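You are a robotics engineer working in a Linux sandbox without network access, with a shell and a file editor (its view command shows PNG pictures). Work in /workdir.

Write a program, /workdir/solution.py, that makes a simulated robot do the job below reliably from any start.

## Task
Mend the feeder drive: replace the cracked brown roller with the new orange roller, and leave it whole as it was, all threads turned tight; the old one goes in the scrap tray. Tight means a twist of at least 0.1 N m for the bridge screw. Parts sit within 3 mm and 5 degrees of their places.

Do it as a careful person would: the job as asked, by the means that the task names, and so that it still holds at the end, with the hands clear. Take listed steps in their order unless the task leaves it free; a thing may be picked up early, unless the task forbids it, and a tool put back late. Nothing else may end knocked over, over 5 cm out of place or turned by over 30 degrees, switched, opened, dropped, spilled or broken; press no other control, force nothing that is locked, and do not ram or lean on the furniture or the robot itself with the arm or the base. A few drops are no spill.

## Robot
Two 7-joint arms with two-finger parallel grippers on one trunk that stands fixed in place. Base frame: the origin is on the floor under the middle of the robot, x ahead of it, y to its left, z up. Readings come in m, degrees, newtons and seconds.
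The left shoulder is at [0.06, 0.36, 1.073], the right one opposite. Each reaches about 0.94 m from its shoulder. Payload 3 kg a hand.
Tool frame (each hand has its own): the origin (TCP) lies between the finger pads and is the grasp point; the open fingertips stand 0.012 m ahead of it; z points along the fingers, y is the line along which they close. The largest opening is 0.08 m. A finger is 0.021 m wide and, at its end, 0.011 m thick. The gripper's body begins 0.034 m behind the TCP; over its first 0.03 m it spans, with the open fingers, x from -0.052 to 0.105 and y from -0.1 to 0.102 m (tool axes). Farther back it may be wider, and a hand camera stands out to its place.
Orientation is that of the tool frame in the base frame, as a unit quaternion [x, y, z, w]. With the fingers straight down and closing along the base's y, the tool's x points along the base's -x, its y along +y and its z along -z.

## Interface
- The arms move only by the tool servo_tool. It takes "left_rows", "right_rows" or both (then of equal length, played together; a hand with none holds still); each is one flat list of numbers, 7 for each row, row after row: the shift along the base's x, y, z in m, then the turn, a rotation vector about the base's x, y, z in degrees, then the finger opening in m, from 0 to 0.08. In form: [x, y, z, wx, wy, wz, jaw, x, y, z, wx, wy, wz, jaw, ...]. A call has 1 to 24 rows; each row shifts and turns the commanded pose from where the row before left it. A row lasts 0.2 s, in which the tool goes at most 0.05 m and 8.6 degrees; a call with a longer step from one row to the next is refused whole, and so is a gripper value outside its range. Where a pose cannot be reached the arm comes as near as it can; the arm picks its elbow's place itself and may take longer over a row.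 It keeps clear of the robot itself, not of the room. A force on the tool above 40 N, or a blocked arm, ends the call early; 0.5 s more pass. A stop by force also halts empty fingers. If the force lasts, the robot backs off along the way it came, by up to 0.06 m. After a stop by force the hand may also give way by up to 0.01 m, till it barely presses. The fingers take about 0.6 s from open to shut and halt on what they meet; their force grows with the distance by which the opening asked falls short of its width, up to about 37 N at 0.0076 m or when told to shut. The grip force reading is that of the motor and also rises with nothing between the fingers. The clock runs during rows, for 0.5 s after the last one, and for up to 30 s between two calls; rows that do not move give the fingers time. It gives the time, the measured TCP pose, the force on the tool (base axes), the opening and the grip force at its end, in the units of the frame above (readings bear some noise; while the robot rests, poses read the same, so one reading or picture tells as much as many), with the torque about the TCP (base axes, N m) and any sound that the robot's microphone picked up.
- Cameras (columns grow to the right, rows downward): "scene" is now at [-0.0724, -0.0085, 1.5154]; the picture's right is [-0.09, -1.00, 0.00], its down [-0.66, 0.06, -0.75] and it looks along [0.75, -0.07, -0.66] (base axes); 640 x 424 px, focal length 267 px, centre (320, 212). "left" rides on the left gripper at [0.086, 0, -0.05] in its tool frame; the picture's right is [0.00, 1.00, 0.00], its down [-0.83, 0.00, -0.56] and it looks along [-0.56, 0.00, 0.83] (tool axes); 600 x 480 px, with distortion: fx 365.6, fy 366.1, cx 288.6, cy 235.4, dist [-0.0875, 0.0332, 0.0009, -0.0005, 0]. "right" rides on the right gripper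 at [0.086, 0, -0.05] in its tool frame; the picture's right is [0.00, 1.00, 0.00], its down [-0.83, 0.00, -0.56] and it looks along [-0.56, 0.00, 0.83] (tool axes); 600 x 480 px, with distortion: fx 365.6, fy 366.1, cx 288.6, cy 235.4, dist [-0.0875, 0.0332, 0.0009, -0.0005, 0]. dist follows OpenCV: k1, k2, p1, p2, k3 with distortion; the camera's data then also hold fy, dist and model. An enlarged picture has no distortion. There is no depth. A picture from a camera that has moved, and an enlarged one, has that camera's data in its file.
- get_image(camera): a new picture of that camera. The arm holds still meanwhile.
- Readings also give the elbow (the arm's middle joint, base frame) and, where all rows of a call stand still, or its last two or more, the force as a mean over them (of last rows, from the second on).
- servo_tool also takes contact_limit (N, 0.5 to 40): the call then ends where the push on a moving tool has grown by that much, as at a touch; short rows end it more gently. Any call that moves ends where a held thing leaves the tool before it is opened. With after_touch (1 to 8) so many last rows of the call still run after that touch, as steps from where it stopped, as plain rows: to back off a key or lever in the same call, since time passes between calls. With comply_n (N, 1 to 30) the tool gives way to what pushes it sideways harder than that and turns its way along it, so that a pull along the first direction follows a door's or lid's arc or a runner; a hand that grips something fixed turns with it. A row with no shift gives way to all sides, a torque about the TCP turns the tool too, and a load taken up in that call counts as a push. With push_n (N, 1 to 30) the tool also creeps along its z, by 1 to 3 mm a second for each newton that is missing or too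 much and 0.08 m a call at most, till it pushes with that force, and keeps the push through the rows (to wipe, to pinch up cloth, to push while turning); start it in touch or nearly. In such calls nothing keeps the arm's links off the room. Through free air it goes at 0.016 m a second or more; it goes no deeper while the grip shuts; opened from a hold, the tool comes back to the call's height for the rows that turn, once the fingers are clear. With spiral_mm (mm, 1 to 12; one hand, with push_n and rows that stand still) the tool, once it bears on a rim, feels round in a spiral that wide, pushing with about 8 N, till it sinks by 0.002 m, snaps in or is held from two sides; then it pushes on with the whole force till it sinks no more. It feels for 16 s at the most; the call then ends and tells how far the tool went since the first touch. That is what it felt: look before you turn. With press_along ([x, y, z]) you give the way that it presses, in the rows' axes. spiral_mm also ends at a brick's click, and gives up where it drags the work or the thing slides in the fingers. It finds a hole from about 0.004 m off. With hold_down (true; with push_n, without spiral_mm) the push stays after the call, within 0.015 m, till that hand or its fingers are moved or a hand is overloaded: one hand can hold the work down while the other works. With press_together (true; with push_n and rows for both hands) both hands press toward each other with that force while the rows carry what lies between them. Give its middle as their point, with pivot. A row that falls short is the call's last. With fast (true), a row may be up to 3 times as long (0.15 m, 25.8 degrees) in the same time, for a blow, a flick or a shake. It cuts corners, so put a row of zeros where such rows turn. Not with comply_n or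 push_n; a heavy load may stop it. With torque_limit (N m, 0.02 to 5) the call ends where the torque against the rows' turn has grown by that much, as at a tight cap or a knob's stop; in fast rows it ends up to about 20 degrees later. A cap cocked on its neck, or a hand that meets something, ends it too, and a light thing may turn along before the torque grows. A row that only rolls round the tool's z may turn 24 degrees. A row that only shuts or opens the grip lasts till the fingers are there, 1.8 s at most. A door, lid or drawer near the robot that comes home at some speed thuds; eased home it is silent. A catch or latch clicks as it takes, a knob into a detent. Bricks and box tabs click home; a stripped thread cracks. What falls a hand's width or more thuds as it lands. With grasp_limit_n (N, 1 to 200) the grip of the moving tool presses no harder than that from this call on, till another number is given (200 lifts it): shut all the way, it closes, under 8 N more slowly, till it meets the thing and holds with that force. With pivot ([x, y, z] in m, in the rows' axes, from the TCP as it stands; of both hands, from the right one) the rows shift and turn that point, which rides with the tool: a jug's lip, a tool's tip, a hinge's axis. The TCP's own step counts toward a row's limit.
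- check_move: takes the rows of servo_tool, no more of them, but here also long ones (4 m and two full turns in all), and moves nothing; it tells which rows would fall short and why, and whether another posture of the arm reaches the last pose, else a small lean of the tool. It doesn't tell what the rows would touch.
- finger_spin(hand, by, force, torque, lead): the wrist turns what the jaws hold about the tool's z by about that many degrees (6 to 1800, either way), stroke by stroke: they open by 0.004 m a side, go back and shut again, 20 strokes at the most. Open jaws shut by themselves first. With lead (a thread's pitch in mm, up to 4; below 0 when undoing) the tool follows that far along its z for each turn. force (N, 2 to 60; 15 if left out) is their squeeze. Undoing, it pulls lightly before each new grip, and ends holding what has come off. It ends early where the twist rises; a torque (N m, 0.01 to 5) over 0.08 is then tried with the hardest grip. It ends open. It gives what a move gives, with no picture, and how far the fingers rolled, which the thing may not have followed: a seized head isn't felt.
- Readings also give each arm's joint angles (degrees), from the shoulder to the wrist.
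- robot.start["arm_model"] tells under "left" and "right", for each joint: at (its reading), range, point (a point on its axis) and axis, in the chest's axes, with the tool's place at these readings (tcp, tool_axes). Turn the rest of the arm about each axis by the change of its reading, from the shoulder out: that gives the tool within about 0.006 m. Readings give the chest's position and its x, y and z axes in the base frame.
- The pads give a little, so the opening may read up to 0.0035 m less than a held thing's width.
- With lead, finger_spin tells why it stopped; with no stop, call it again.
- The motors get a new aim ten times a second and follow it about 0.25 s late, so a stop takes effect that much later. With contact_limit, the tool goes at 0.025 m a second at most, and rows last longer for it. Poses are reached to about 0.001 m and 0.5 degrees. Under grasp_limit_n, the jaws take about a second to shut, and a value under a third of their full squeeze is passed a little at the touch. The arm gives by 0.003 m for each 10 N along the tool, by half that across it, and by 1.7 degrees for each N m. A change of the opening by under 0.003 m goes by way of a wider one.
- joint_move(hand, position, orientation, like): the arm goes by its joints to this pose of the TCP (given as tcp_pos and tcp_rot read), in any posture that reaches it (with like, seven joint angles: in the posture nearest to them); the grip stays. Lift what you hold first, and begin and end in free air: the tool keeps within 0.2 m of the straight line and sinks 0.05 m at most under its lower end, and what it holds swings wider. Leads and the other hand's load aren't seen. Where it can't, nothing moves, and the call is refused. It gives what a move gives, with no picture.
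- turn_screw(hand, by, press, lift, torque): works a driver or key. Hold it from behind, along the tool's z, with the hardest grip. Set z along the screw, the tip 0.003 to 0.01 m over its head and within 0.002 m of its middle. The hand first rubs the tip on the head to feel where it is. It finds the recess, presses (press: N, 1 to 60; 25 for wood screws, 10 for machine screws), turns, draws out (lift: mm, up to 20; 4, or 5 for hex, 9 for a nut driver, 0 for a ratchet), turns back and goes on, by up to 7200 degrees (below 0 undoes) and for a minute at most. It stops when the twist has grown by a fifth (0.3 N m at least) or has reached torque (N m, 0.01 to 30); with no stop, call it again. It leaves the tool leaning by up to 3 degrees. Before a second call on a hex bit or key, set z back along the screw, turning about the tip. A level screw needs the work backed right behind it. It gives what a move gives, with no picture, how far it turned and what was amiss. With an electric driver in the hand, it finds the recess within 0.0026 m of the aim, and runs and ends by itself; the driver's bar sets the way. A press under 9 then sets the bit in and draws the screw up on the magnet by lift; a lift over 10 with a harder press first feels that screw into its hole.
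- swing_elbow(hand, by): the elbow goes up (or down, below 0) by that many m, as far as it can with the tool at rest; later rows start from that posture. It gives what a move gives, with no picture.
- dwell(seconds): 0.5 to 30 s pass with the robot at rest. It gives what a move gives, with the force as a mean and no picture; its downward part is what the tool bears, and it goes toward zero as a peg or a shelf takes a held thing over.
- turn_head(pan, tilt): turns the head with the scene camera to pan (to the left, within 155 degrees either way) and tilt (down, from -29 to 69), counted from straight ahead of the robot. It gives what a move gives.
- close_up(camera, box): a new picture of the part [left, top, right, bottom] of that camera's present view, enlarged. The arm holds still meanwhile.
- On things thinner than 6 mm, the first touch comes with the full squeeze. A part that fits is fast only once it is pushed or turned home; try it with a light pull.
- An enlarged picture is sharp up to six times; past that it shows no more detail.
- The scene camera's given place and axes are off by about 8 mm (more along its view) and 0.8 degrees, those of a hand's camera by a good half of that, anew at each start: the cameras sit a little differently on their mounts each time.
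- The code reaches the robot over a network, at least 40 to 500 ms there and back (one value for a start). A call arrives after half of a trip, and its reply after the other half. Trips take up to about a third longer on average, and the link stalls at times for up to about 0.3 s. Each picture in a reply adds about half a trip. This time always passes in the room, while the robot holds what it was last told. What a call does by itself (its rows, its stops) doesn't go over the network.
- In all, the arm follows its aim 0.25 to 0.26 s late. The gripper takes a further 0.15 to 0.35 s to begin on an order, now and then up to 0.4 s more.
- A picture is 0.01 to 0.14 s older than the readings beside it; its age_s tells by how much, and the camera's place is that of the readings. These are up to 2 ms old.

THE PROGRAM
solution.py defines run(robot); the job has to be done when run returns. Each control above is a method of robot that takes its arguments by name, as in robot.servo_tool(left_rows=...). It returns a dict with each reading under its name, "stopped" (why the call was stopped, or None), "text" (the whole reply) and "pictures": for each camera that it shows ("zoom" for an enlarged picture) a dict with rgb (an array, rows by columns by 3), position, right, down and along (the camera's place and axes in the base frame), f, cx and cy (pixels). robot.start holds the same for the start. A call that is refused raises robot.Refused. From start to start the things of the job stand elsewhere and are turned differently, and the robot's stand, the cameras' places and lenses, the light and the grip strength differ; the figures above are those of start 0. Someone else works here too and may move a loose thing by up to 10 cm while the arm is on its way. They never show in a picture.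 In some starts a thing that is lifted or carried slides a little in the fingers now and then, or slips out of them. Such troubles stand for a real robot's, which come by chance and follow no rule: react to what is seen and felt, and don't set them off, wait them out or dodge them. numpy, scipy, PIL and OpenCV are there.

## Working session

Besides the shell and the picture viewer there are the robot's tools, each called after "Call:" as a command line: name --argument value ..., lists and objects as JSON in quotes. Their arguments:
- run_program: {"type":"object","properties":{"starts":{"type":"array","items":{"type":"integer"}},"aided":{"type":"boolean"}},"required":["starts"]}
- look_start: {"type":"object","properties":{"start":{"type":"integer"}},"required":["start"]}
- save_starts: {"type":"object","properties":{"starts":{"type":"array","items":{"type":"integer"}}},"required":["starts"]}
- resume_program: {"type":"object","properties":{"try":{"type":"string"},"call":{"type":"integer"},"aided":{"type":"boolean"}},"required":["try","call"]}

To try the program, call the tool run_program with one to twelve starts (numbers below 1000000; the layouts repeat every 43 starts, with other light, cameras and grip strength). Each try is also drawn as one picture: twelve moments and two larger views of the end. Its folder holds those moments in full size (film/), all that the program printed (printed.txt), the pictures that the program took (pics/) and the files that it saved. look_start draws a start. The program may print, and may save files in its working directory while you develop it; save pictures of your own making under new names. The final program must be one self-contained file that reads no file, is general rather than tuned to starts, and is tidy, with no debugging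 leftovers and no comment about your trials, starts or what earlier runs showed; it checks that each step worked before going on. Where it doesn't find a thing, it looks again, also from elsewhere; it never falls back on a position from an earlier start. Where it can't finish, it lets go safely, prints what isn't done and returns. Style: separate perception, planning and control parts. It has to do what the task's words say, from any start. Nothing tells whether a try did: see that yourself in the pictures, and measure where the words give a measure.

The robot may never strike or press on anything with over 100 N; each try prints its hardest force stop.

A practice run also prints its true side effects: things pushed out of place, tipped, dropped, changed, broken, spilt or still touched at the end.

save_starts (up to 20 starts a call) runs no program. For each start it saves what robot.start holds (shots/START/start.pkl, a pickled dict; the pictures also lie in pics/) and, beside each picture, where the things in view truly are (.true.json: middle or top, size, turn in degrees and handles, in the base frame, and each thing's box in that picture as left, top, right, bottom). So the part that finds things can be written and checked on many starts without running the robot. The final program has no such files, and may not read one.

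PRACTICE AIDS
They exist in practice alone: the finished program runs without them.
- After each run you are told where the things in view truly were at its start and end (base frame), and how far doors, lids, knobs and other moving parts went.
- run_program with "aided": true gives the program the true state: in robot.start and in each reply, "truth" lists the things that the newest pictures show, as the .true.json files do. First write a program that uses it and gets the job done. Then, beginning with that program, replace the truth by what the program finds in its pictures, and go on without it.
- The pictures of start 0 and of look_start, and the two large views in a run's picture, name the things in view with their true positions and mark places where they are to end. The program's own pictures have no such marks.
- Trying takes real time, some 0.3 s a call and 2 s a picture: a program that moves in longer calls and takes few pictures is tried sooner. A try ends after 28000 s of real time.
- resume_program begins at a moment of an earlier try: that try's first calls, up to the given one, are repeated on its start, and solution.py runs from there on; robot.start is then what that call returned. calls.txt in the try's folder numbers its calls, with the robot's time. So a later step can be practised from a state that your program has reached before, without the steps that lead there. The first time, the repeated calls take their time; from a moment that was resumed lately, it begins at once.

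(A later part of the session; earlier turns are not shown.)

```bash
cd /workdir; wc -l src/*.py; cat dev/b.sh; cat src/4_planning.py
```

```text
   108 src/1_geometry.py
   139 src/2_things.py
   604 src/3_perception.py
   349 src/4_planning.py
   232 src/5_control.py
   709 src/6_job.py
  2141 total
#!/bin/bash
cd /workdir; cat src/[1-6]_*.py > solution.py; [ "$1" = final ] || cat dev/debug.py $1 >> solution.py; python3 -m py_compile solution.py && wc -l solution.py
# ======================================================================================================================
# Planning
# ======================================================================================================================

DOWN = np.diag([-1.0, 1, -1])
SHOULDERS = {"left": np.array([0.06, 0.36, 1.073]), "right": np.array([0.06, -0.36, 1.073])}
HANDEDNESS = {"left": -1, "right": 1}
REACH = 0.76  # from the shoulder, for an upright hand with some bend left in the arm
ARM, WRIST, WRIST_OFFSET = 0.702, 0.207, 0.088  # shoulder to wrist; from there along and across the hand's axis
LEAN = 32  # how far a hand may be tipped with its fingertips on the bench
HEEL, HEEL_HEIGHT = 46, 0.062  # the roll at which an inverted bridge tips out of the fingers; the hand's height then
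FINGERTIPS = grid((-0.0105, 0.0105), 0, 0.012)


def upright(position, yaw):
    return pose(position, turn("z", yaw) @ DOWN)


def parked(side):
    return upright((0.45, -0.45 * HANDEDNESS[side], 1.08), 0)


def hand_yaw(side, tool):
    """The hand's turn about the vertical, counted through the range that its wrist can roll."""
    return wrap(heading(tool[:2, 1]) - 90, heading(tool[:3, 3] - SHOULDERS[side]) + 45 * HANDEDNESS[side])


def grasp_of(part):
    """The tool's pose in the frame of a part that it holds."""
    return upright((0, 0, part.grip), 90)


def overreach(side, points):
    return norm((points - SHOULDERS[side])[..., :2], axis=-1) - REACH


def reaches(side, tool):
    shoulder = (SHOULDERS[side] - tool[:3, 3]) @ tool[:3, :3]
    return np.hypot(norm(shoulder[:2]) - WRIST_OFFSET, shoulder[2] + WRIST) < ARM


def within_reach(side, tool):
    inward = SHOULDERS[side] - tool[:3, 3]
    drawn_in = (pose(inward * share * (1, 1, 0)) @ tool for share in np.linspace(0, 1, 200))
    return next(nearer for nearer in drawn_in if reaches(side, nearer))


def tipped(tool, angle):
    return tool @ pose(rotation=turn("y", angle))


def leans(side, tool, most=24, step=3):
    """The pose, tipped ever more about the fingers' closing line, wherever that has the wrist within reach."""
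    tools = [tipped(tool, angle) for angle in sorted(range(-most, most + 1, step), key=abs)]
    return [tool for tool in tools if reaches(side, tool)]


def leaned(side, tool):
    return next(iter(leans(side, tool, 36)), None)


def handy(side, yaws):
    """Those of some yaws that the wrist rolls to with ease, the easiest first."""
    yaws = wrap(np.asarray(yaws) * HANDEDNESS[side], 65)
    return [yaw * HANDEDNESS[side] for yaw in sorted(yaws, key=lambda yaw: abs(yaw - 10)) if -70 < yaw < 200]


def grasp_on(part, place, yaw, pitch):
    """The hand's pose with a part's waist between the pads, or as near to that as the fingertips can get down."""
    rotation = tipped(upright((0, 0, 0), yaw), pitch)[:3, :3]
    if part is BRIDGE:
        rotation = align(rotation[:, 1], place[:3, 0] * np.sign(place[:3, 0] @ rotation[:, 1])) @ rotation
    tool = pose(apply(place, part.waist), rotation) @ pose((0, 0, -BITE))
    if part is BRIDGE:
        tool = pose(place[:3, 2] * max(0, 0.0085 - apply(inv(place) @ tool, FINGERTIPS)[:, 2].min())) @ tool
    elif pitch:
        tool = tool @ pose((np.clip(sunk(tool, part.lowest(place)) / tool[2, 0], -0.005, 0.005), 0, 0))
    return raised(tool, sunk(tool, part.lowest(place)))


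def grasp_across(place, slide, yaw):
    """The hand's pose with the fingertips across the bridge, so far from its middle, and its width there."""
    section = apply(place, (BRIDGE.pieces[0] if slide else BRIDGE).corners * (0, 1, 1) + (slide, 0, 0))
    tool = upright(section.mean(axis=0), yaw)
    tool[:3, :3] = align(tool[:3, 0], place[:3, 0] * np.sign(place[:3, 0] @ tool[:3, 0])) @ tool[:3, :3]
    _, across, depth = apply(inv(tool), section).T
    tool = tool @ pose((0, (across.min() + across.max()) / 2, depth.min() - 0.003))
    return raised(tool, sunk(tool, BRIDGE.lowest(place))), np.ptp(across)


def overlap(part, place, tool):
    """How far the fingertips reach below the top of what they are to pinch."""
    if part is BRIDGE and is_across(part, inv(tool) @ place):
        return 0.009
    return apply(place, part.pieces[-1].corners)[:, 2].max() - apply(tool, FINGERTIPS)[:, 2].min()


def is_across(part, held):
    return part is BRIDGE and abs(held[0, 0]) > 0.7


def sunk(tool, floor):
    return max(0, floor + 0.0005 - apply(tool, FINGERTIPS)[:, 2].min())


def held_as(part, place, tool):
    """A part's pose in the tool's frame once the fingers have squared it up and centred it between them."""
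    held = inv(tool) @ place
    if is_across(part, held):
        return pose(held[:3, 3], turn("x", -wrap(heading(held[1:, 1]), 0, 90)) @ held[:3, :3])
    held = held @ flat((0, 0, 0), wrap(heading(-held[1]), 0, 180 if part is FALLEN else 360))
    return pose(-apply(held, part.waist) * (0, 1, 0)) @ held


def likeness(tool, others):
    """Counts the hand poses that are like one: each from 1 if the same down to 0 if fingers or body are elsewhere."""
    body = [(0, 0, 0), (0, 0.05, -0.05)]
    return sum(max(0, 1 - norm(apply(tool, body) - apply(other, body)) / 0.03) for other in others)


def awkwardness(part, place, tool):
    """What speaks against a grasp, in metres of room: a leaning hand, or one that can't stand the part upright."""
    held = inv(tool) @ place
    if part is FALLEN:
        corners = apply(held, part.corners)
        into_palm = -0.031 - np.min(corners[:, 2], where=np.abs(corners[:, 0]) < 0.1, initial=-0.031)
        return 0.03 * abs(held[2, 1] - 0.4) + 0.1 * norm(apply(held, part.waist)) + 5 * into_palm
    askew = 0.02 * abs(held[1, 2]) + 0.5 * norm(apply(held, part.waist) - (0, 0, BITE))
    return askew + 6e-4 * abs(pitch_of(tool)) + 0.0013 * max(0, min(lean_of(held), 130) - LEAN - part.steady)


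def setting_down(part, held):
    """The hand's pose that sets a held part down at the origin, as nearly upright as the hand can lean."""
    tool = upright((0, 0, 0), 0)
    if not is_across(part, held):
        tool = tipped(tool, np.clip(pitch_of(inv(held)), -LEAN, LEAN))
    elif is_inverted(tool @ held):
        return pose((0, 0, BENCH + HEEL_HEIGHT), DOWN @ turn("x", HEEL))
    tool = pose(-apply(tool @ held, part.waist) * (1, 1, 0) + (0, 0, BENCH - part.lowest(tool @ held))) @ tool
    return raised(tool, sunk(tool, BENCH))


def glide(side, start, end, step):
    """Poses from one to another, each within a row's travel of the one before."""
    yaws = np.array([hand_yaw(side, tool) for tool in (start, end)])
    tilts = np.array([Rotation.from_matrix(tool[:3, :3] @ DOWN @ turn("z", -yaw)).as_rotvec(degrees=True)
                      for yaw, tool in zip(yaws, (start, end))])
    steps = np.c_[[start[:3, 3], end[:3, 3]], tilts]
    count = int(max(norm(end[:3, 3] - start[:3, 3]) / step, (np.ptp(yaws) + norm(tilts[1] - tilts[0])) / 8.2)) + 1
    return [twist(weights @ steps) @ upright((0, 0, 0), weights @ yaws)
            for weights in np.linspace((1, 0), (0, 1), count + 1)[1:]]


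def tries(seated, spread, catch, count):
    """Hand poses that may seat a thing, each the likeliest once those before it have failed.

    The first may be off by a spread, along and across the fingers' width. A try mostly works within catch of the spot.
    """
    errors = grid(*[np.linspace(-4, 4, 25)] * 2, 0)
    shifts, odds = errors * (*spread, 0), (1 + np.sum(errors ** 2, axis=1) / 5) ** -3
    works = 0.75 * np.exp(-(cdist(shifts, shifts) / catch) ** 4)
    for _ in range(count):
        best = np.argmax(works @ odds)
        yield pose(turn("z", heading(seated[:, 1]) - 90) @ shifts[best]) @ seated
        odds = odds * (1 - works[best])


def knob_of(drive):
    return drive @ BRIDGE.seat @ grasp_of(BRIDGE)


def slide_for(drive, goal):
    """The hand that can slide the drive by its knob the farthest toward a goal, and that shift."""
    shifts, slides = np.linspace(0, (goal - drive)[:3, 3] * (1, 1, 0), 11), []
    for side in ("right", "left"):
        within = np.cumprod([leaned(side, pose(shift) @ knob_of(drive)) is not None for shift in shifts]).sum()
        slides.append((within, side, shifts[max(0, within - 1)]))
    return max(slides, key=lambda slide: slide[0])[1:]


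def at_height(tool, z):
    return raised(tool, z - tool[2, 3])


def axis_upright(tip, point, yaw):
    """The tool's pose that stands a held screwdriver upright with its tip on a point."""
    rotation = turn("z", yaw) @ DOWN @ align(tip, (0, 0, 1))
    return pose(point - rotation @ tip, rotation)


# A shape is a list of discs (x, y, z, radius) that cover a body from below.

def hand_shape(jaw):
    fingers = [(0, side * (jaw / 2 + out), z, radius) for side in (1, -1)
               for out, z, radius in ((0.005, 0.012, 0.012), (0.015, -0.012, 0.015))]
    body = [(x, y, z, radius) for z in (-0.034, -0.1)
            for x, y, radius in ((0, 0, 0.052), (0, 0.065, 0.042), (0, -0.065, 0.042), (0.075, 0, 0.035))]
    palm = [(0, y, z, radius) for y in (-0.06, -0.03, 0, 0.03, 0.06)
            for z, radius in ((-0.023, 0.018), (-0.028, 0.028))]
    return fingers + palm + body + [(0, 0, -0.15, 0.08)]


def footprint(thing, frame=np.eye(4)):
    lows, highs = thing.top[:, :2].min(axis=0), thing.top[:, :2].max(axis=0)
    radius = min(*highs, 0.02)
    spots = grid(*(np.linspace(low + radius, high - radius, int((high - low) / radius - 0.01))
                   for low, high in zip(lows, highs)), 0)
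    return [(*point, radius) for point in apply(frame, spots)]


def cells_of(points):
    cells = np.rint((points[:, :2] - CELLS[0, 0, :2]) / CELL).astype(int)
    return tuple(np.clip(cells, 0, np.array(CELLS.shape[:2]) - 1).T)


class Layout:
    """Where the things stand, and the room that this leaves."""

    def __init__(self):
        self.places = {}
        self.stack = [OLD_ROLLER, SPACER, BRIDGE, *SCREWS]  # the parts that are on the drive
        self.clutter = np.zeros(CELLS.shape[:2])
        self.tried = []  # grasps that haven't got the part which is being picked up

    def everything(self, without=()):
        """The poses of the things, those on the drive included."""
        places = {thing: frame for thing, frame in self.places.items() if thing not in without}
        if DRIVE in places:
            places.update({part: places[DRIVE] @ part.seat for part in self.stack if part not in without})
        return places

    def block(self, frame, radius):
        self.clutter[cells_of(apply(flat(frame[:3, 3]), disc(radius, 0)))] = LOW

    def room(self, shape, frames, without=(), floor=BENCH, slack=0.006):
        """For each pose of a shape over a floor, the least sideways gap to what stands as high, but for some slack."""
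        heights, frames = self.clutter.copy(), np.array(frames)
        for thing, frame in self.everything(without).items():
            points = apply(frame, thing.top)
            np.maximum.at(heights, cells_of(points), points[:, 2] - BENCH)
        discs = np.array(shape)
        points = (frames[:, None, :3, :3] @ discs[:, :3, None])[..., 0] + frames[:, None, :3, 3]
        levels = np.round((np.maximum(floor, points[..., 2] - slack) - BENCH) / 0.002) * 0.002
        gaps = np.ones(levels.shape)
        for level in np.unique(levels[levels < heights.max()]):
            distances = distance_transform_edt(heights <= level, sampling=CELL)
            gaps[levels == level] = distances[cells_of(points[levels == level])]
        return np.min(gaps - discs[:, 3], axis=1)

    def route(self, side, shape, start, end, floor):
        """The corners of a way to a pose. It keeps above a floor, and rises over whatever is in the way."""
        way, levels = [start] + glide(side, start, end, 0.01), floor + np.arange(0, 0.55, 0.035) ** 2
        blocked = self.room(shape, [at_height(tool, z) for z in levels for tool in way]) < 0.014
        heights = levels[blocked.reshape(len(levels), -1)[:-1].sum(axis=0)]
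        heights = np.minimum(np.maximum.accumulate(heights), np.maximum.accumulate(heights[::-1])[::-1])
        corners = [at_height(start, heights[0])]
        for i in np.flatnonzero(np.diff(heights)):
            tool = way[i] if heights[i + 1] > heights[i] else way[i + 1]
            corners += [at_height(tool, heights[i]), at_height(tool, heights[i + 1])]
        return corners + [at_height(end, heights[-1]), end]

    def above(self, side, jaw, tool):
        """A pose, raised as far as it takes to give the hand room, and drawn in as far as it takes to reach it."""
        tools = [within_reach(side, raised(tool, rise)) for rise in np.arange(0, 0.25, 0.01)]
        return tools[np.argmax(self.room(hand_shape(jaw), tools) > 0.003)]

    def roomiest(self, side, tools, jaw, without=()):
        """Of hand poses in order of liking, the first with room to spare or else the roomiest, leaned into reach."""
        tools = [leaning for tool in tools for leaning in leans(side, tool, step=6)]
        if not tools:
            return None
        room = self.room(hand_shape(jaw), tools, without)
        return tools[np.argmax(np.minimum(room, 0.015) - 6e-4 * np.array([lean_of(tool) for tool in tools]))]

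    def over(self, side, thing, height, jaw):
        """A hand pose at some height over a thing, turned any way."""
        point = apply(self.places[thing], (0, 0, height))
        return self.roomiest(side, [upright(point, yaw) for yaw in handy(side, range(0, 360, 15))], jaw, [thing])

    def grasp(self, side, part, jaw, shunned=()):
        """A hand pose on a loose part that has room and, if it can be, one from which the part can be stood upright."""
        place = self.places[part]
        if part.oblong:
            yaws = handy(side, yaw_of(place) + np.array([90, 270]))
        else:
            yaws = handy(side, np.arange(0, 360, 15) + (0 if is_flat(place) else heading(place[:, 2])))
        tools = [grasp_on(part, place @ pose((0, slide, 0)), yaw, pitch)
                 for slide, yaw, pitch in product(part.slides, yaws, range(-LEAN, LEAN + 1, 8))]
        if part in SCREWS:
            pitches, rises = ((0, -16, 16), (0, 0.003)) if is_flat(place) else ((0,), (0,))
            tools += [raised(grasp_on(part, place, yaw, pitch) @ pose((x, 0, 0)), z)
                      for yaw, pitch, x, z in product(yaws, pitches, (0, -0.006, 0.006), rises)]
        tools = [tool for tool in tools if reaches(side, tool)]
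        if not tools:
            return None
        costs = [awkwardness(part, place, tool) + 0.03 * likeness(tool, self.tried) + 0.06 * likeness(tool, shunned)
                 for tool in tools]
        floor = BENCH if part.lowest(place) < BENCH + 0.008 else part.lowest(place) + 0.004
        room = self.room(hand_shape(jaw), tools, [part], floor, 0.002)
        return tools[np.argmax(np.minimum(room, 0.015) + 4 * np.minimum(room, 0) - np.round(costs, 4))]

    def grasp_by_plate(self, side):
        """The roomiest hand pose across the loose bridge and the opening that it takes, or None."""
        place, grasps = self.places[BRIDGE], []
        for slide, yaw in product((0, 0.022, -0.022, 0.034, -0.034, 0.046, -0.046),
                                  handy(side, yaw_of(place) + np.array([0, 180]))):
            tool, width = grasp_across(place, slide, yaw)
            for leaning in leans(side, tool)[:1]:
                room = self.room(hand_shape(width + 0.012), [leaning], [BRIDGE], BRIDGE.lowest(place) + 0.004, 0.002)[0]
                cost = 0.2 * abs(slide) + 6e-4 * lean_of(leaning) + 0.03 * likeness(leaning, self.tried)
                grasps.append((min(room, 0.01) + 2 * min(room, 0) - cost, (leaning, width + 0.012)))
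        return max(grasps, key=lambda grasp: grasp[0])[1] if grasps else None

    def free_spot(self, side, shape, tool, near, tips=(0,), taker="right"):
        """Shifts and turns a hand pose to where a shape has room, close to a pose and well in from the bench's edge.

        There is room as well for the hand tipped by each of some angles. A spot that the other hand can reach too is
        chosen if that hand is to take over, and else left free.
        """
        points = CELLS[::3, ::3].reshape(-1, 3) * (1, 1, 0)
        points = points[overreach(side, points) < 0]
        yaws = handy(side, hand_yaw(side, near) + np.arange(-180, 180, 30))
        tools = np.array([flat(point, yaw) @ tool for yaw in yaws for point in points])
        points = tools[:, :3, 3]
        room = np.min([self.room(shape, tipped(tools, tip)) for tip in tips], axis=0)
        fits = (room > 0.004) & np.all([[reaches(side, tool) for tool in tipped(tools, tip)] for tip in tips], axis=0)
        inland = distance_transform_edt(self.clutter != NO_BENCH, sampling=CELL)[cells_of(points)]
        detour = norm(points[:, :2] - near[:2, 3], axis=1)
        detour += 5e-4 * np.abs(np.repeat(yaws, len(tools) // len(yaws)) - hand_yaw(side, near))
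        stretch = np.maximum(0, overreach(side, points) + WRIST * abs(tool[2, 0]))
        beyond = overreach("left" if side == "right" else "right", points)
        share = 0.5 * (beyond < 0.09) if taker == side else 20 * np.maximum(0, beyond - 0.06 * (taker == "left"))
        safety = 12 * np.minimum(room, 0.03) + 3 * np.minimum(inland, 0.15 if any(tips) else 0.1)
        scores = safety - detour - 3 * stretch - share
        return tools[fits][np.argmax(scores[fits])] if fits.any() else None

    def work_place(self):
        """The nearest place for the drive where the right hand can reach both screws and spin round them."""
        shifts = grid(*[np.arange(-0.2, 0.141, 0.01)] * 2, 0)
        drives = np.array([pose(shift) @ self.places[DRIVE] for shift in shifts])
        screws = drives[:, None, :3, :] @ np.array([(u, 0, 0, 1) for u in POSTS])[:, :, None]
        spare = -overreach("right", screws[..., 0]).max(axis=1) + 0.015
        spin = self.room([(u, 0, BRIDGE_TOP + 0.046, 0.11) for u in POSTS], drives, [DRIVE]) + 0.002
        ways = [[pose(shift * share) @ self.places[DRIVE] for shift in shifts] for share in np.linspace(0, 1, 8)]
        slide = np.array([self.room(footprint(DRIVE), way, [DRIVE]) for way in ways])
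        slide = 0.015 + np.minimum(slide - np.minimum(slide[0], 0.015), 0).min(axis=0)
        return drives[np.argmax(20 * np.minimum(np.min([spare, spin, slide], axis=0), 0.015) - norm(shifts, axis=1))]
```

```bash
cd /workdir; cat src/6_job.py | head -520
```

```text
# ======================================================================================================================
# The job
# ======================================================================================================================

class Job:
    """The steps. Each starts from what is known to be done, so that it can be tried again after a setback."""

    def __init__(self, robot):
        self.robot = robot
        self.layout = Layout()
        self.places, self.stack = self.layout.places, self.layout.stack
        self.hands = {side: Hand(robot, side, self.layout) for side in ("left", "right")}
        self.left, self.right = self.hands.values()
        self.head_error = np.zeros(3)
        self.head_view = None
        self.home = None  # where the drive stood before it was pulled near
        self.turned = dict.fromkeys(SCREWS, 6 * STROKE)  # how far each screw is known to be run in
        self.tight = set()
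        self.holster_yaw = None  # the hand's yaw when it took the screwdriver
        self.doubted = []  # places where a lost part was looked for
        self.misses = []  # places where the fingers shut on nothing
        self.witness = None  # the view in which the part being looked for last showed

    def steps(self):
        return [("look over the bench", self.look_over_bench),
                ("bring the drive within reach", self.pull_drive_near),
                ("take out the first screw", lambda: self.take_off(SCREWS[0])),
                ("take out the second screw", lambda: self.take_off(SCREWS[1])),
                ("take off the bridge", lambda: self.take_off(BRIDGE)),
                ("take off the spacer", lambda: self.take_off(SPACER)),
                ("take off the cracked roller", lambda: self.take_off(OLD_ROLLER)),
                ("put the cracked roller in the scrap tray", self.scrap_old_roller),
                ("put on the new roller", lambda: self.put_on(NEW_ROLLER)),
                ("put on the spacer", lambda: self.put_on(SPACER)),
                ("put on the bridge", lambda: self.put_on(BRIDGE)),
                ("put in the first screw", lambda: self.put_in(SCREWS[0])),
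                ("put in the second screw", lambda: self.put_in(SCREWS[1])),
                ("tighten the screws", self.tighten_screws),
                ("put the screwdriver back", self.return_driver),
                ("put the drive back in its place", lambda: self.slide_drive(self.home))]

    def run(self):
        undone = []
        for name, step in self.steps():
            if undone or not self.attempt(name, step):
                undone.append(name)
        self.leave()
        print("Not done: " + "; ".join(undone) if undone else "The feeder drive is mended.")

    def attempt(self, name, step):
        setbacks = []
        while len(setbacks) < 7 and setbacks.count(Lost) < 2:
            try:
                if setbacks:
                    self.recover()
                step()
                return True
            except (Setback, self.robot.Refused) as setback:
                print(f"Trying to {name}: {setback}")
                setbacks.append(type(setback))
        return False

    def recover(self):
        for hand in self.hands.values():
            self.withdraw(hand)

    def withdraw(self, hand):
        """Takes a hand up and away from the work, and lays down a part that it holds."""
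        hand.aim = hand.mishap = hand.measured
        if hand.load is None:
            hand.grip(hand.jaw or min(0.08, max(hand.gap + 0.01, 0.019)))
        if hand.height < 0.3:
            hand.play(hand.rows_between(hand.aim, raised(hand.aim, 0.09 if hand.load is DRIVER else 0.05), 0.01))
        if isinstance(hand.load, Part):
            self.lay_down(hand)

    def leave(self):
        """Ends with the hands empty and clear of the work."""
        self.attempt("take the hands away", self.recover)
        if self.right.load is DRIVER:
            self.attempt("put the screwdriver back", self.return_driver)
        for hand in self.hands.values():
            try:
                hand.let_go()
                hand.park()
            except (Setback, self.robot.Refused) as setback:
                print(f"While leaving: {setback}")

    # ---- Finding things

    @property
    def drive(self):
        return self.places[DRIVE]

    def overviews(self):
        """Views of the bench: from the head, then from the hands held high."""
        self.left.park()
        self.right.park()
        if self.head_view is None:
            self.robot.turn_head(pan=-4, tilt=44)
            self.head_view = View(self.robot.get_image(camera="scene")["pictures"]["scene"])
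        corners = self.head_view.project(grid((0.55, 1.05), (-0.55, 0.42), BENCH))
        box = np.clip([corners.min(axis=0) - 10, corners.max(axis=0) + 10], 0, self.head_view.size)
        view = View(self.robot.close_up(camera="scene", box=box.ravel().tolist())["pictures"]["zoom"])
        view.frame[:3, 3] -= self.head_error
        yield view
        for hand, y in ((self.right, -0.35), (self.right, -0.05), (self.left, 0.25)):
            self.other(hand).park()
            hand.travel(upright((0.55, y, 1.12), 0))
            view = hand.look()
            hand.park()
            yield view

    def survey(self, things):
        missing = list(things)
        for count, view in enumerate(self.overviews()):
            for thing in list(missing):
                found = spot(view, thing)
                if found is not None:
                    self.places[thing] = found
                    missing.remove(thing)
            if count == 0 and self.places:
                self.layout.clutter = clutter(view, self.places)
            if not missing:
                return
        raise Setback("can't see the " + " or the ".join(thing.name for thing in missing))

    def look_over_bench(self):
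        self.survey([DRIVE, TRAY, DRIVER, NEW_ROLLER])
        seen = self.drive
        self.calibrate(self.hands[slide_for(seen, seen)[0]])
        error = (seen - self.drive)[:3, 3] * (1, 1, 0)
        if norm(error) < 0.045:
            self.head_error += error
        self.survey([TRAY, DRIVER, NEW_ROLLER])

    def calibrate(self, hand):
        """Sets a camera's tilt on its hand by the drive, which stands level, and its place by the pads."""
        self.other(hand).park()
        if hand.calibrated:
            return
        moved, ups = "the drive isn't where it was", []
        hand.travel(within_reach(hand.side, self.drive @ upright((0, -0.05, 0.25), 90)), 0.06)
        self.places[DRIVE] = need(spot(hand.look(), DRIVE, around(self.drive, 0.13)), moved)
        for yaw in (75, 105):
            tools = [self.drive @ upright((0, -0.042, z), yaw) for z in (0.145, 0.17, 0.2)]
            tool = self.layout.roomiest(hand.side, tools, hand.jaw)
            hand.travel(self.layout.above(hand.side, hand.jaw, tools[0]) if tool is None else tool)
            picture = hand.picture()
            view = hand.view_of(picture)
            in_camera = inv(view.frame) @ need(find_drive(view, self.drive, True, 1.2), moved)
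            ups.append((in_camera[:3, 2], hand.aim[2, :3]))
            up_in_camera, up_in_tool = np.mean(ups, axis=0)
            hand.mount[:3, :3] = align(hand.mount[:3, :3] @ up_in_camera, up_in_tool) @ hand.mount[:3, :3]
            hand.register(picture)
            self.places[DRIVE] = levelled(hand.aim @ hand.mount @ in_camera)
        hand.calibrated = True

    def notice(self, view):
        """Notes where the waiting new roller lies, if it happens to be in view."""
        if NEW_ROLLER in self.places:
            seen = spot(view, NEW_ROLLER, around(self.places[NEW_ROLLER], 0.12))
            if seen is not None and confirm(view, NEW_ROLLER, seen) is not None:
                self.places[NEW_ROLLER] = seen

    def sight_drive(self, hand, tool, jaw=None):
        """Takes a hand to a pose given in the drive's frame, and from there measures where the drive is."""
        for _ in range(3):
            before = self.drive
            hand.travel(need(leaned(hand.side, before @ tool), "the drive is out of reach"), jaw)
            view = hand.look()
            self.notice(view)
            found = need(find_drive(view, before, BRIDGE in self.stack), "lost sight of the drive")
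            self.places[DRIVE] = levelled(found)
            if norm((self.drive - before)[:3, 3]) < 0.01 and abs(yaw_of(inv(before) @ self.drive)) < 4:
                return view
        raise Setback("the drive doesn't stay put")

    # ---- Sliding the drive by the bridge's knob

    def pull_drive_near(self):
        self.home = self.drive if self.home is None else self.home
        self.slide_drive(self.layout.work_place())
        self.calibrate(self.right)

    def slide_drive(self, goal):
        over_knob = raised(knob_of(pose()), 0.05)
        for _ in range(6):
            if norm((goal - self.drive)[:2, 3]) < 0.008:
                return
            hand = self.hands[slide_for(self.drive, goal)[0]]
            self.calibrate(hand)
            self.sight_drive(hand, over_knob, BRIDGE.jaw)
            side, shift = slide_for(self.drive, goal)
            if side == hand.side:
                self.drag_drive(hand, pose(shift))
                self.sight_drive(hand, over_knob)
        raise Setback("the drive won't slide")

    def drag_drive(self, hand, shift):
        ends = [need(leaned(hand.side, knob_of(drive)), "the drive is out of reach")
                for drive in (self.drive, shift @ self.drive)]
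        tool = pose(ends[0][:3, 3], max(ends, key=lean_of)[:3, :3])
        hand.move(raised(tool, 0.025))
        hand.descend(tool, BRIDGE)
        hand.pinch("knob", BRIDGE.width)
        hand.move(raised(hand.aim, 0.003), rest=0)
        hand.feel(shift @ hand.aim, 25)
        hand.move(raised(hand.aim, -0.003), rest=0)
        self.places[DRIVE] = pose(hand.aim[:3, 3] - tool[:3, 3]) @ self.drive
        hand.grip(BRIDGE.jaw)

    # ---- Turning the screws with the fingers

    def straddle(self, screw, roll):
        """Puts the open fingers round a screw's head, just over the bridge, the wrist rolled so far from its middle."""
        hand = self.right
        self.sight_drive(hand, upright((0, 0, 0.115), 90), screw.jaw)
        hand.move(upright(apply(self.drive @ screw.seat, (0, 0, 0.038)), hand.yaw))
        hand.roll(hand.roll_to_middle + roll)
        hand.trim(raised(hand.aim, -0.01))
        touched = hand.feel(raised(hand.aim, -0.017), 3, 0.0015)
        if not touched or hand.aim[2, 3] - self.drive[2, 3] > BRIDGE_TOP + 0.016:
            raise Setback("the fingers don't get round the screw")
        hand.move(raised(hand.aim, 0.0009), rest=0)

    def screw_holds(self, lift):
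        """Pulls lightly at the screw in the fingers: twice, since the first pull may only ease a push."""
        hand, start = self.right, self.right.aim
        holds = all(hand.feel(raised(hand.aim, lift), 3, 0.001) for _ in range(2))
        hand.move(start, rest=0)
        return holds

    def swing_back(self, screw, start):
        """Lets go of a screw and takes the fingers back to where a stroke starts, clear of the bridge."""
        hand = self.right
        hand.grip(screw.jaw)
        hand.arrive([hand.row((0, 0, 0.003))] + hand.rows_to_roll(hand_yaw("right", start) - hand.yaw) +
                    [hand.row((start - raised(hand.aim, 0.003))[:3, 3]), hand.row()], start)
        hand.settle(start)

    def leave_screw(self, screw):
        hand = self.right
        hand.grip(screw.jaw)
        hand.move(raised(hand.aim, 0.03), rest=0)
        hand.roll(hand_yaw("right", self.drive @ grasp_of(screw)) - hand.yaw)

    def undo(self, screw):
        hand = self.right
        self.straddle(screw, -STROKE / 2)
        start = hand.aim
        for strokes in range(1, 11):
            hand.pinch(screw.name, screw.width)
            hand.roll(STROKE, LEAD)
            self.turned[screw] = max(0, self.turned[screw] - STROKE)
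            if not self.turned[screw] and not self.screw_holds(0.002):
                return self.leave_screw(screw)
            self.swing_back(screw, raised(start, LEAD * min(strokes, 2)))
        raise Setback("it doesn't come out")

    def run_in(self, screw):
        hand = self.right
        self.straddle(screw, STROKE / 2)
        start = raised(hand.aim, LEAD / 2)
        for _ in range(14):
            self.swing_back(screw, raised(start, LEAD * np.clip((THREAD - self.turned[screw]) / STROKE, 0, 2)))
            hand.pinch(screw.name, screw.width)
            hand.play(hand.rows_to_roll(-STROKE, -LEAD), torque_limit=0.11)
            stroke = hand_yaw("right", start) - hand.yaw
            self.turned[screw] += stroke
            if self.turned[screw] > THREAD + 700 or (self.turned[screw] > THREAD and stroke < 100):
                break
        holds = self.screw_holds(0.004)
        self.leave_screw(screw)
        if not holds:
            raise Setback("it doesn't take its thread")

    def put_in(self, screw):
        """Seats a screw and runs it in. If that fails, the screw counts as lost till the fingers have felt for it."""
        self.put_on(screw)
        try:
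            self.run_in(screw)
        except Setback:
            self.stack.remove(screw)
            raise

    # ---- Moving the parts

    def leads(self, hand, part, last):
        """Places where a loose part may be: where it was, then whatever looks like it from all sides and from afar."""
        if part in self.places:
            yield last
        for span, yaw in product((0.075, 0.15), (0, 90, -60, 170)):
            tool = upright((*last[:2, 3], BENCH + 0.12 + span), yaw * HANDEDNESS[hand.side]) @ pose((0.03, 0, 0))
            hand.travel(self.layout.above(hand.side, 0.08, tool), 0.08)
            if part in SCREWS:
                yield from self.screws_near(hand, part, np.r_[last[:2, 3], BENCH + 0.025], span)
            elif part is BRIDGE:
                yield from self.bridges_near(hand.look(), last)
            else:
                yield from self.likenesses(hand.look(), part, around(last, 0.16))
        if part not in SCREWS:
            for view in self.overviews():
                yield from self.likenesses(view, part, AREA if part is FALLEN else around(last, 0.3))

    def unlike_others(self, view, part):
        """A view in which the things that might be taken for a part are masked."""
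        others = self.layout.everything([part, BRIDGE] + [TRAY] * (part is not OLD_ROLLER))
        del others[DRIVE]
        if part in SCREWS:
            others = {thing: place for thing, place in others.items() if thing in SCREWS or thing not in self.stack}
        else:
            others[BLOCK] = self.drive
        view.clear[cv2.dilate(silhouettes(view, others), np.ones((9, 9), np.uint8)) > 0] = 0
        return view

    def likenesses(self, view, part, area):
        places, self.witness = [], self.unlike_others(view, part)
        for _ in range(2):
            found = spot(view, part, area, self.doubted)
            if found is not None and all(norm(found - place) > 0.01 for place in places):
                self.doubted.append(found[:2, 3])
                places.append(found)
        if part is FALLEN:
            fits = [locate(view, part, apply(place, (0, 0, 0.75 * part.height)), self.drive) for place in places]
            places = [place if fitted is None else fitted for place, fitted in zip(places, fits)]
        return places

    def bridges_near(self, view, last):
        """Poses of the bridge: where its knob shows, and where its holes do, as they do when it lies on its back."""
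        knobs = [apply(place, (0, 0, 0.75 * BRIDGE.height))
                 for place in self.likenesses(view, BRIDGE, around(last, 0.16))]
        for point in hole_rows(view, np.r_[last[:2, 3], BENCH + 0.03], 0.2)[:2] + knobs:
            place = locate(view, BRIDGE, point, self.drive)
            if place is not None:
                self.witness = view
                yield place

    def screws_near(self, hand, screw, middle, span):
        view = self.unlike_others(hand.look_closely(middle, 0.18 / span), screw)
        places = [locate(hand.look_closely(point), screw, point, self.drive)
                  for point in lookalikes(view, screw, middle, span)[:6]]
        return [place for place in places if place is not None]

    def measure(self, view, part):
        """A loose part's pose in a view from over it, or None."""
        place = self.places[part]
        found = confirm(view, part, place)
        if found is not None:
            return found
        self.unlike_others(view, part)
        expected, level = colour_spot(part, place), 0.75 * part.height
        if part in SCREWS:
            points = lookalikes(view, part, apply(place, part.waist), 0)
        elif part is BRIDGE and is_inverted(place):
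            points = hole_rows(view, expected, 0.04)
        else:
            middle = pose(view.meet(view.project(expected), BENCH + level))
            found = spot(view, part, around(middle, {BRIDGE: 0.035, FALLEN: 0.09}.get(part, 0.05)))
            points = [] if found is None else [apply(found, (0, 0, level))]
        return locate(view, part, points[0] if points else expected, self.drive, self.witness)

    def close_in(self, hand, part, jaw):
        """Looks at a part from where it would be gripped, or else from another side. Tells whether two looks agreed."""
        blind = []
        for _ in range(5):
            tool = self.layout.grasp(hand.side, part, jaw, blind)
            if tool is None or len(blind) > 1:
                break
            hand.travel(self.layout.above(hand.side, jaw, raised(tool, 0.15 if part is FALLEN else 0.05)), jaw)
            before = self.places[part]
            view = hand.look_closely(apply(before, part.waist)) if part in SCREWS else hand.look()
            found = self.measure(view, part)
            if found is None:
                blind.append(tool)
                continue
            self.places[part], self.witness = found, view
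            if agree(part, found, before):
                return True
        return False

    def find(self, hand, part, jaw):
        """Looks for a loose part, and leaves the open hand over it. Tells whether it is found."""
        last, self.witness = self.places.get(part, flat((*hand.mishap[:2, 3], BENCH))), None
        for self.places[part] in self.leads(hand, part, last):
            if self.close_in(hand, part, jaw):
                if sum(norm(apply(self.places[part], part.waist) - miss) < 0.008 for miss in self.misses) < 2:
                    return True
        self.places[part] = last
        return False

    def other(self, hand):
        return self.left if hand is self.right else self.right

    def grab(self, hand, part):
        """Finds a loose part and lifts it. Tells whether it is found."""
        jaw = part.jaw + 0.01
        self.other(hand).park()
        if not self.find(hand, part, jaw):
            return False
        place, far = self.places[part], f"the {part.name} is out of reach"
        by_plate = part is BRIDGE and (is_inverted(place) or len(self.layout.tried) % 4 > 1)
        if by_plate:
            tool, jaw = need(self.layout.grasp_by_plate(hand.side), far)
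        else:
            tool = need(self.layout.grasp(hand.side, part, jaw), far)
        self.layout.tried.append(tool)
        hand.travel(self.layout.above(hand.side, jaw, raised(tool, 0.025)), jaw)
        hand.descend(tool, part, min(0.011, overlap(part, place, tool) - 0.003))
        hand.grip(0)
        if hand.gap < 0.002:
            self.misses.append(apply(place, part.waist))
        hand.check_grip(part.name, part.width if is_flat(place) and not by_plate else (0.002, jaw))
        hand.lift(part, held_as(part, place, hand.actual), 0.012)
        del self.places[part]
        self.doubted, self.misses, self.layout.tried = [], [], []
        return True

    def pick_up(self, hand, part):
        """Picks up a loose part. If it isn't within the hand's reach, the other hand brings it there."""
        if self.grab(hand, part):
            return
        self.doubted = []
        if self.grab(self.other(hand), part):
            self.lay_down(self.other(hand))
            if self.grab(hand, part):
                return
        raise Lost(f"can't find the {part.name}")

    def pick_up_upright(self, hand, part):
        """Picks up a part, after standing it up if it has toppled."""
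        for _ in range(6):
            self.pick_up(hand, part)
            if lean_of(hand.held) < 4 and not is_across(part, hand.held):
                return
            self.lay_down(hand)
        raise Setback(f"the {part.name} won't stand up")

    def lay_down(self, hand):
        """Stands the held part on a free spot, where the hand that needs it next can take it.

        One that will topple is put where the hand can lean the other way to take it again.
        """
        part, tool = hand.load, setting_down(hand.load, hand.held)
        if is_across(part, hand.held):
            return self.lay_bridge_open(hand, tool)
        taker = "left" if part is OLD_ROLLER and (hand is self.left or lean_of(hand.held) < 4) else "right"
        shape = hand_shape(part.jaw + 0.01) + footprint(part, hand.held)
        tips = -pitch_of(tool) * np.arange(3 if lean_of(hand.held) > LEAN + part.steady else 2)
        tool = need(self.layout.free_spot(hand.side, shape, tool, hand.aim, set(tips), taker), "no room on the bench")
        hand.travel(raised(tool, 0.024))
        hand.feel(raised(tool, -0.006), 5)
        if hand.aim[2, 3] - tool[2, 3] > 0.006:
            self.layout.block(tool, 0.03)
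            raise Setback(f"something is in the way of the {part.name}")
        hand.release(part.jaw)
        self.places[part] = flat((*apply(tool @ hand.held, part.waist)[:2], BENCH), yaw_of(tool @ hand.held))
        hand.move(raised(hand.aim, 0.04), rest=0)

    def lay_bridge_open(self, hand, tool):
        """Lays the bridge, held by its plate, where its knob is easy to get at. One on its back is tipped out there."""
        beside = [(*apply(inv(tool), (0, y, BENCH)), 0.035) for y in (-0.04, 0.04)]
        shape = hand_shape(0.04) + footprint(BRIDGE, hand.held) + beside
        tool = need(self.layout.free_spot(hand.side, shape, tool, hand.aim), "no room on the bench")
        hand.move(at_height(hand.aim, max(hand.aim[2, 3], tool[2, 3] + 0.03)), rest=0)
        hand.travel(raised(tool, 0.03))
        hand.feel(raised(tool, -0.004 * is_flat(tool)), 3)
        place = hand.actual @ hand.held
        hand.release(hand.gap + 0.012)
        self.places[BRIDGE] = flat((*place[:2, 3], BENCH), yaw_of(place))
        hand.move(raised(hand.aim, 0.05), 0.01, rest=0)

    def unseat(self, part):
        """Draws a pinched part off its pin or out of its hole."""
        hand = self.right
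        hand.lift(part, held_as(part, self.drive @ part.seat, hand.actual), 0.004)
        if part in self.stack:
            self.stack.remove(part)
        hand.feel(raised(hand.aim, part.mouth - part.seat[2, 3] + 0.004), 10)

    def feel_for(self, part):
        """A small part may have dropped back on its seat, where it hardly shows: feels for it, and lays it aside."""
        hand, grasp = self.right, raised(self.drive @ part.seat @ grasp_of(part), 0.001)
        if part in self.stack or part in self.places or part not in (SPACER, *SCREWS):
            return
        hand.travel(raised(grasp, 0.05), SPACER.jaw)
        hand.feel(grasp, 5)
        if hand.aim[2, 3] - grasp[2, 3] < 0.003:
            hand.grip(0)
        found = part.width[0] < hand.gap < part.width[1]
        if found and part in SCREWS and self.screw_holds(0.004):
            self.stack.append(part)
        else:
            self.turned[part] = 0
            if found:
                self.unseat(part)
                return self.lay_down(hand)
        hand.grip(SPACER.jaw)
        hand.move(raised(hand.aim, 0.04), rest=0)

    def take_off(self, part):
        hand, grasp = self.right, part.seat @ grasp_of(part)
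        self.feel_for(part)
        if part in self.stack:
            if part in SCREWS:
                self.undo(part)
                self.stack.remove(part)
            self.sight_drive(hand, at_height(grasp, 0.115 if BRIDGE in self.stack else 0.09), part.jaw)
            hand.move(raised(self.drive @ grasp, 0.03), rest=0)
            hand.descend(self.drive @ grasp, part)
            hand.pinch(part.name, part.width)
            self.unseat(part)
        else:
            self.pick_up_upright(hand, part)
        self.lay_down(hand)

    def put_on(self, part):
        hand = self.right
        self.feel_for(part)
        if part in self.stack:
```

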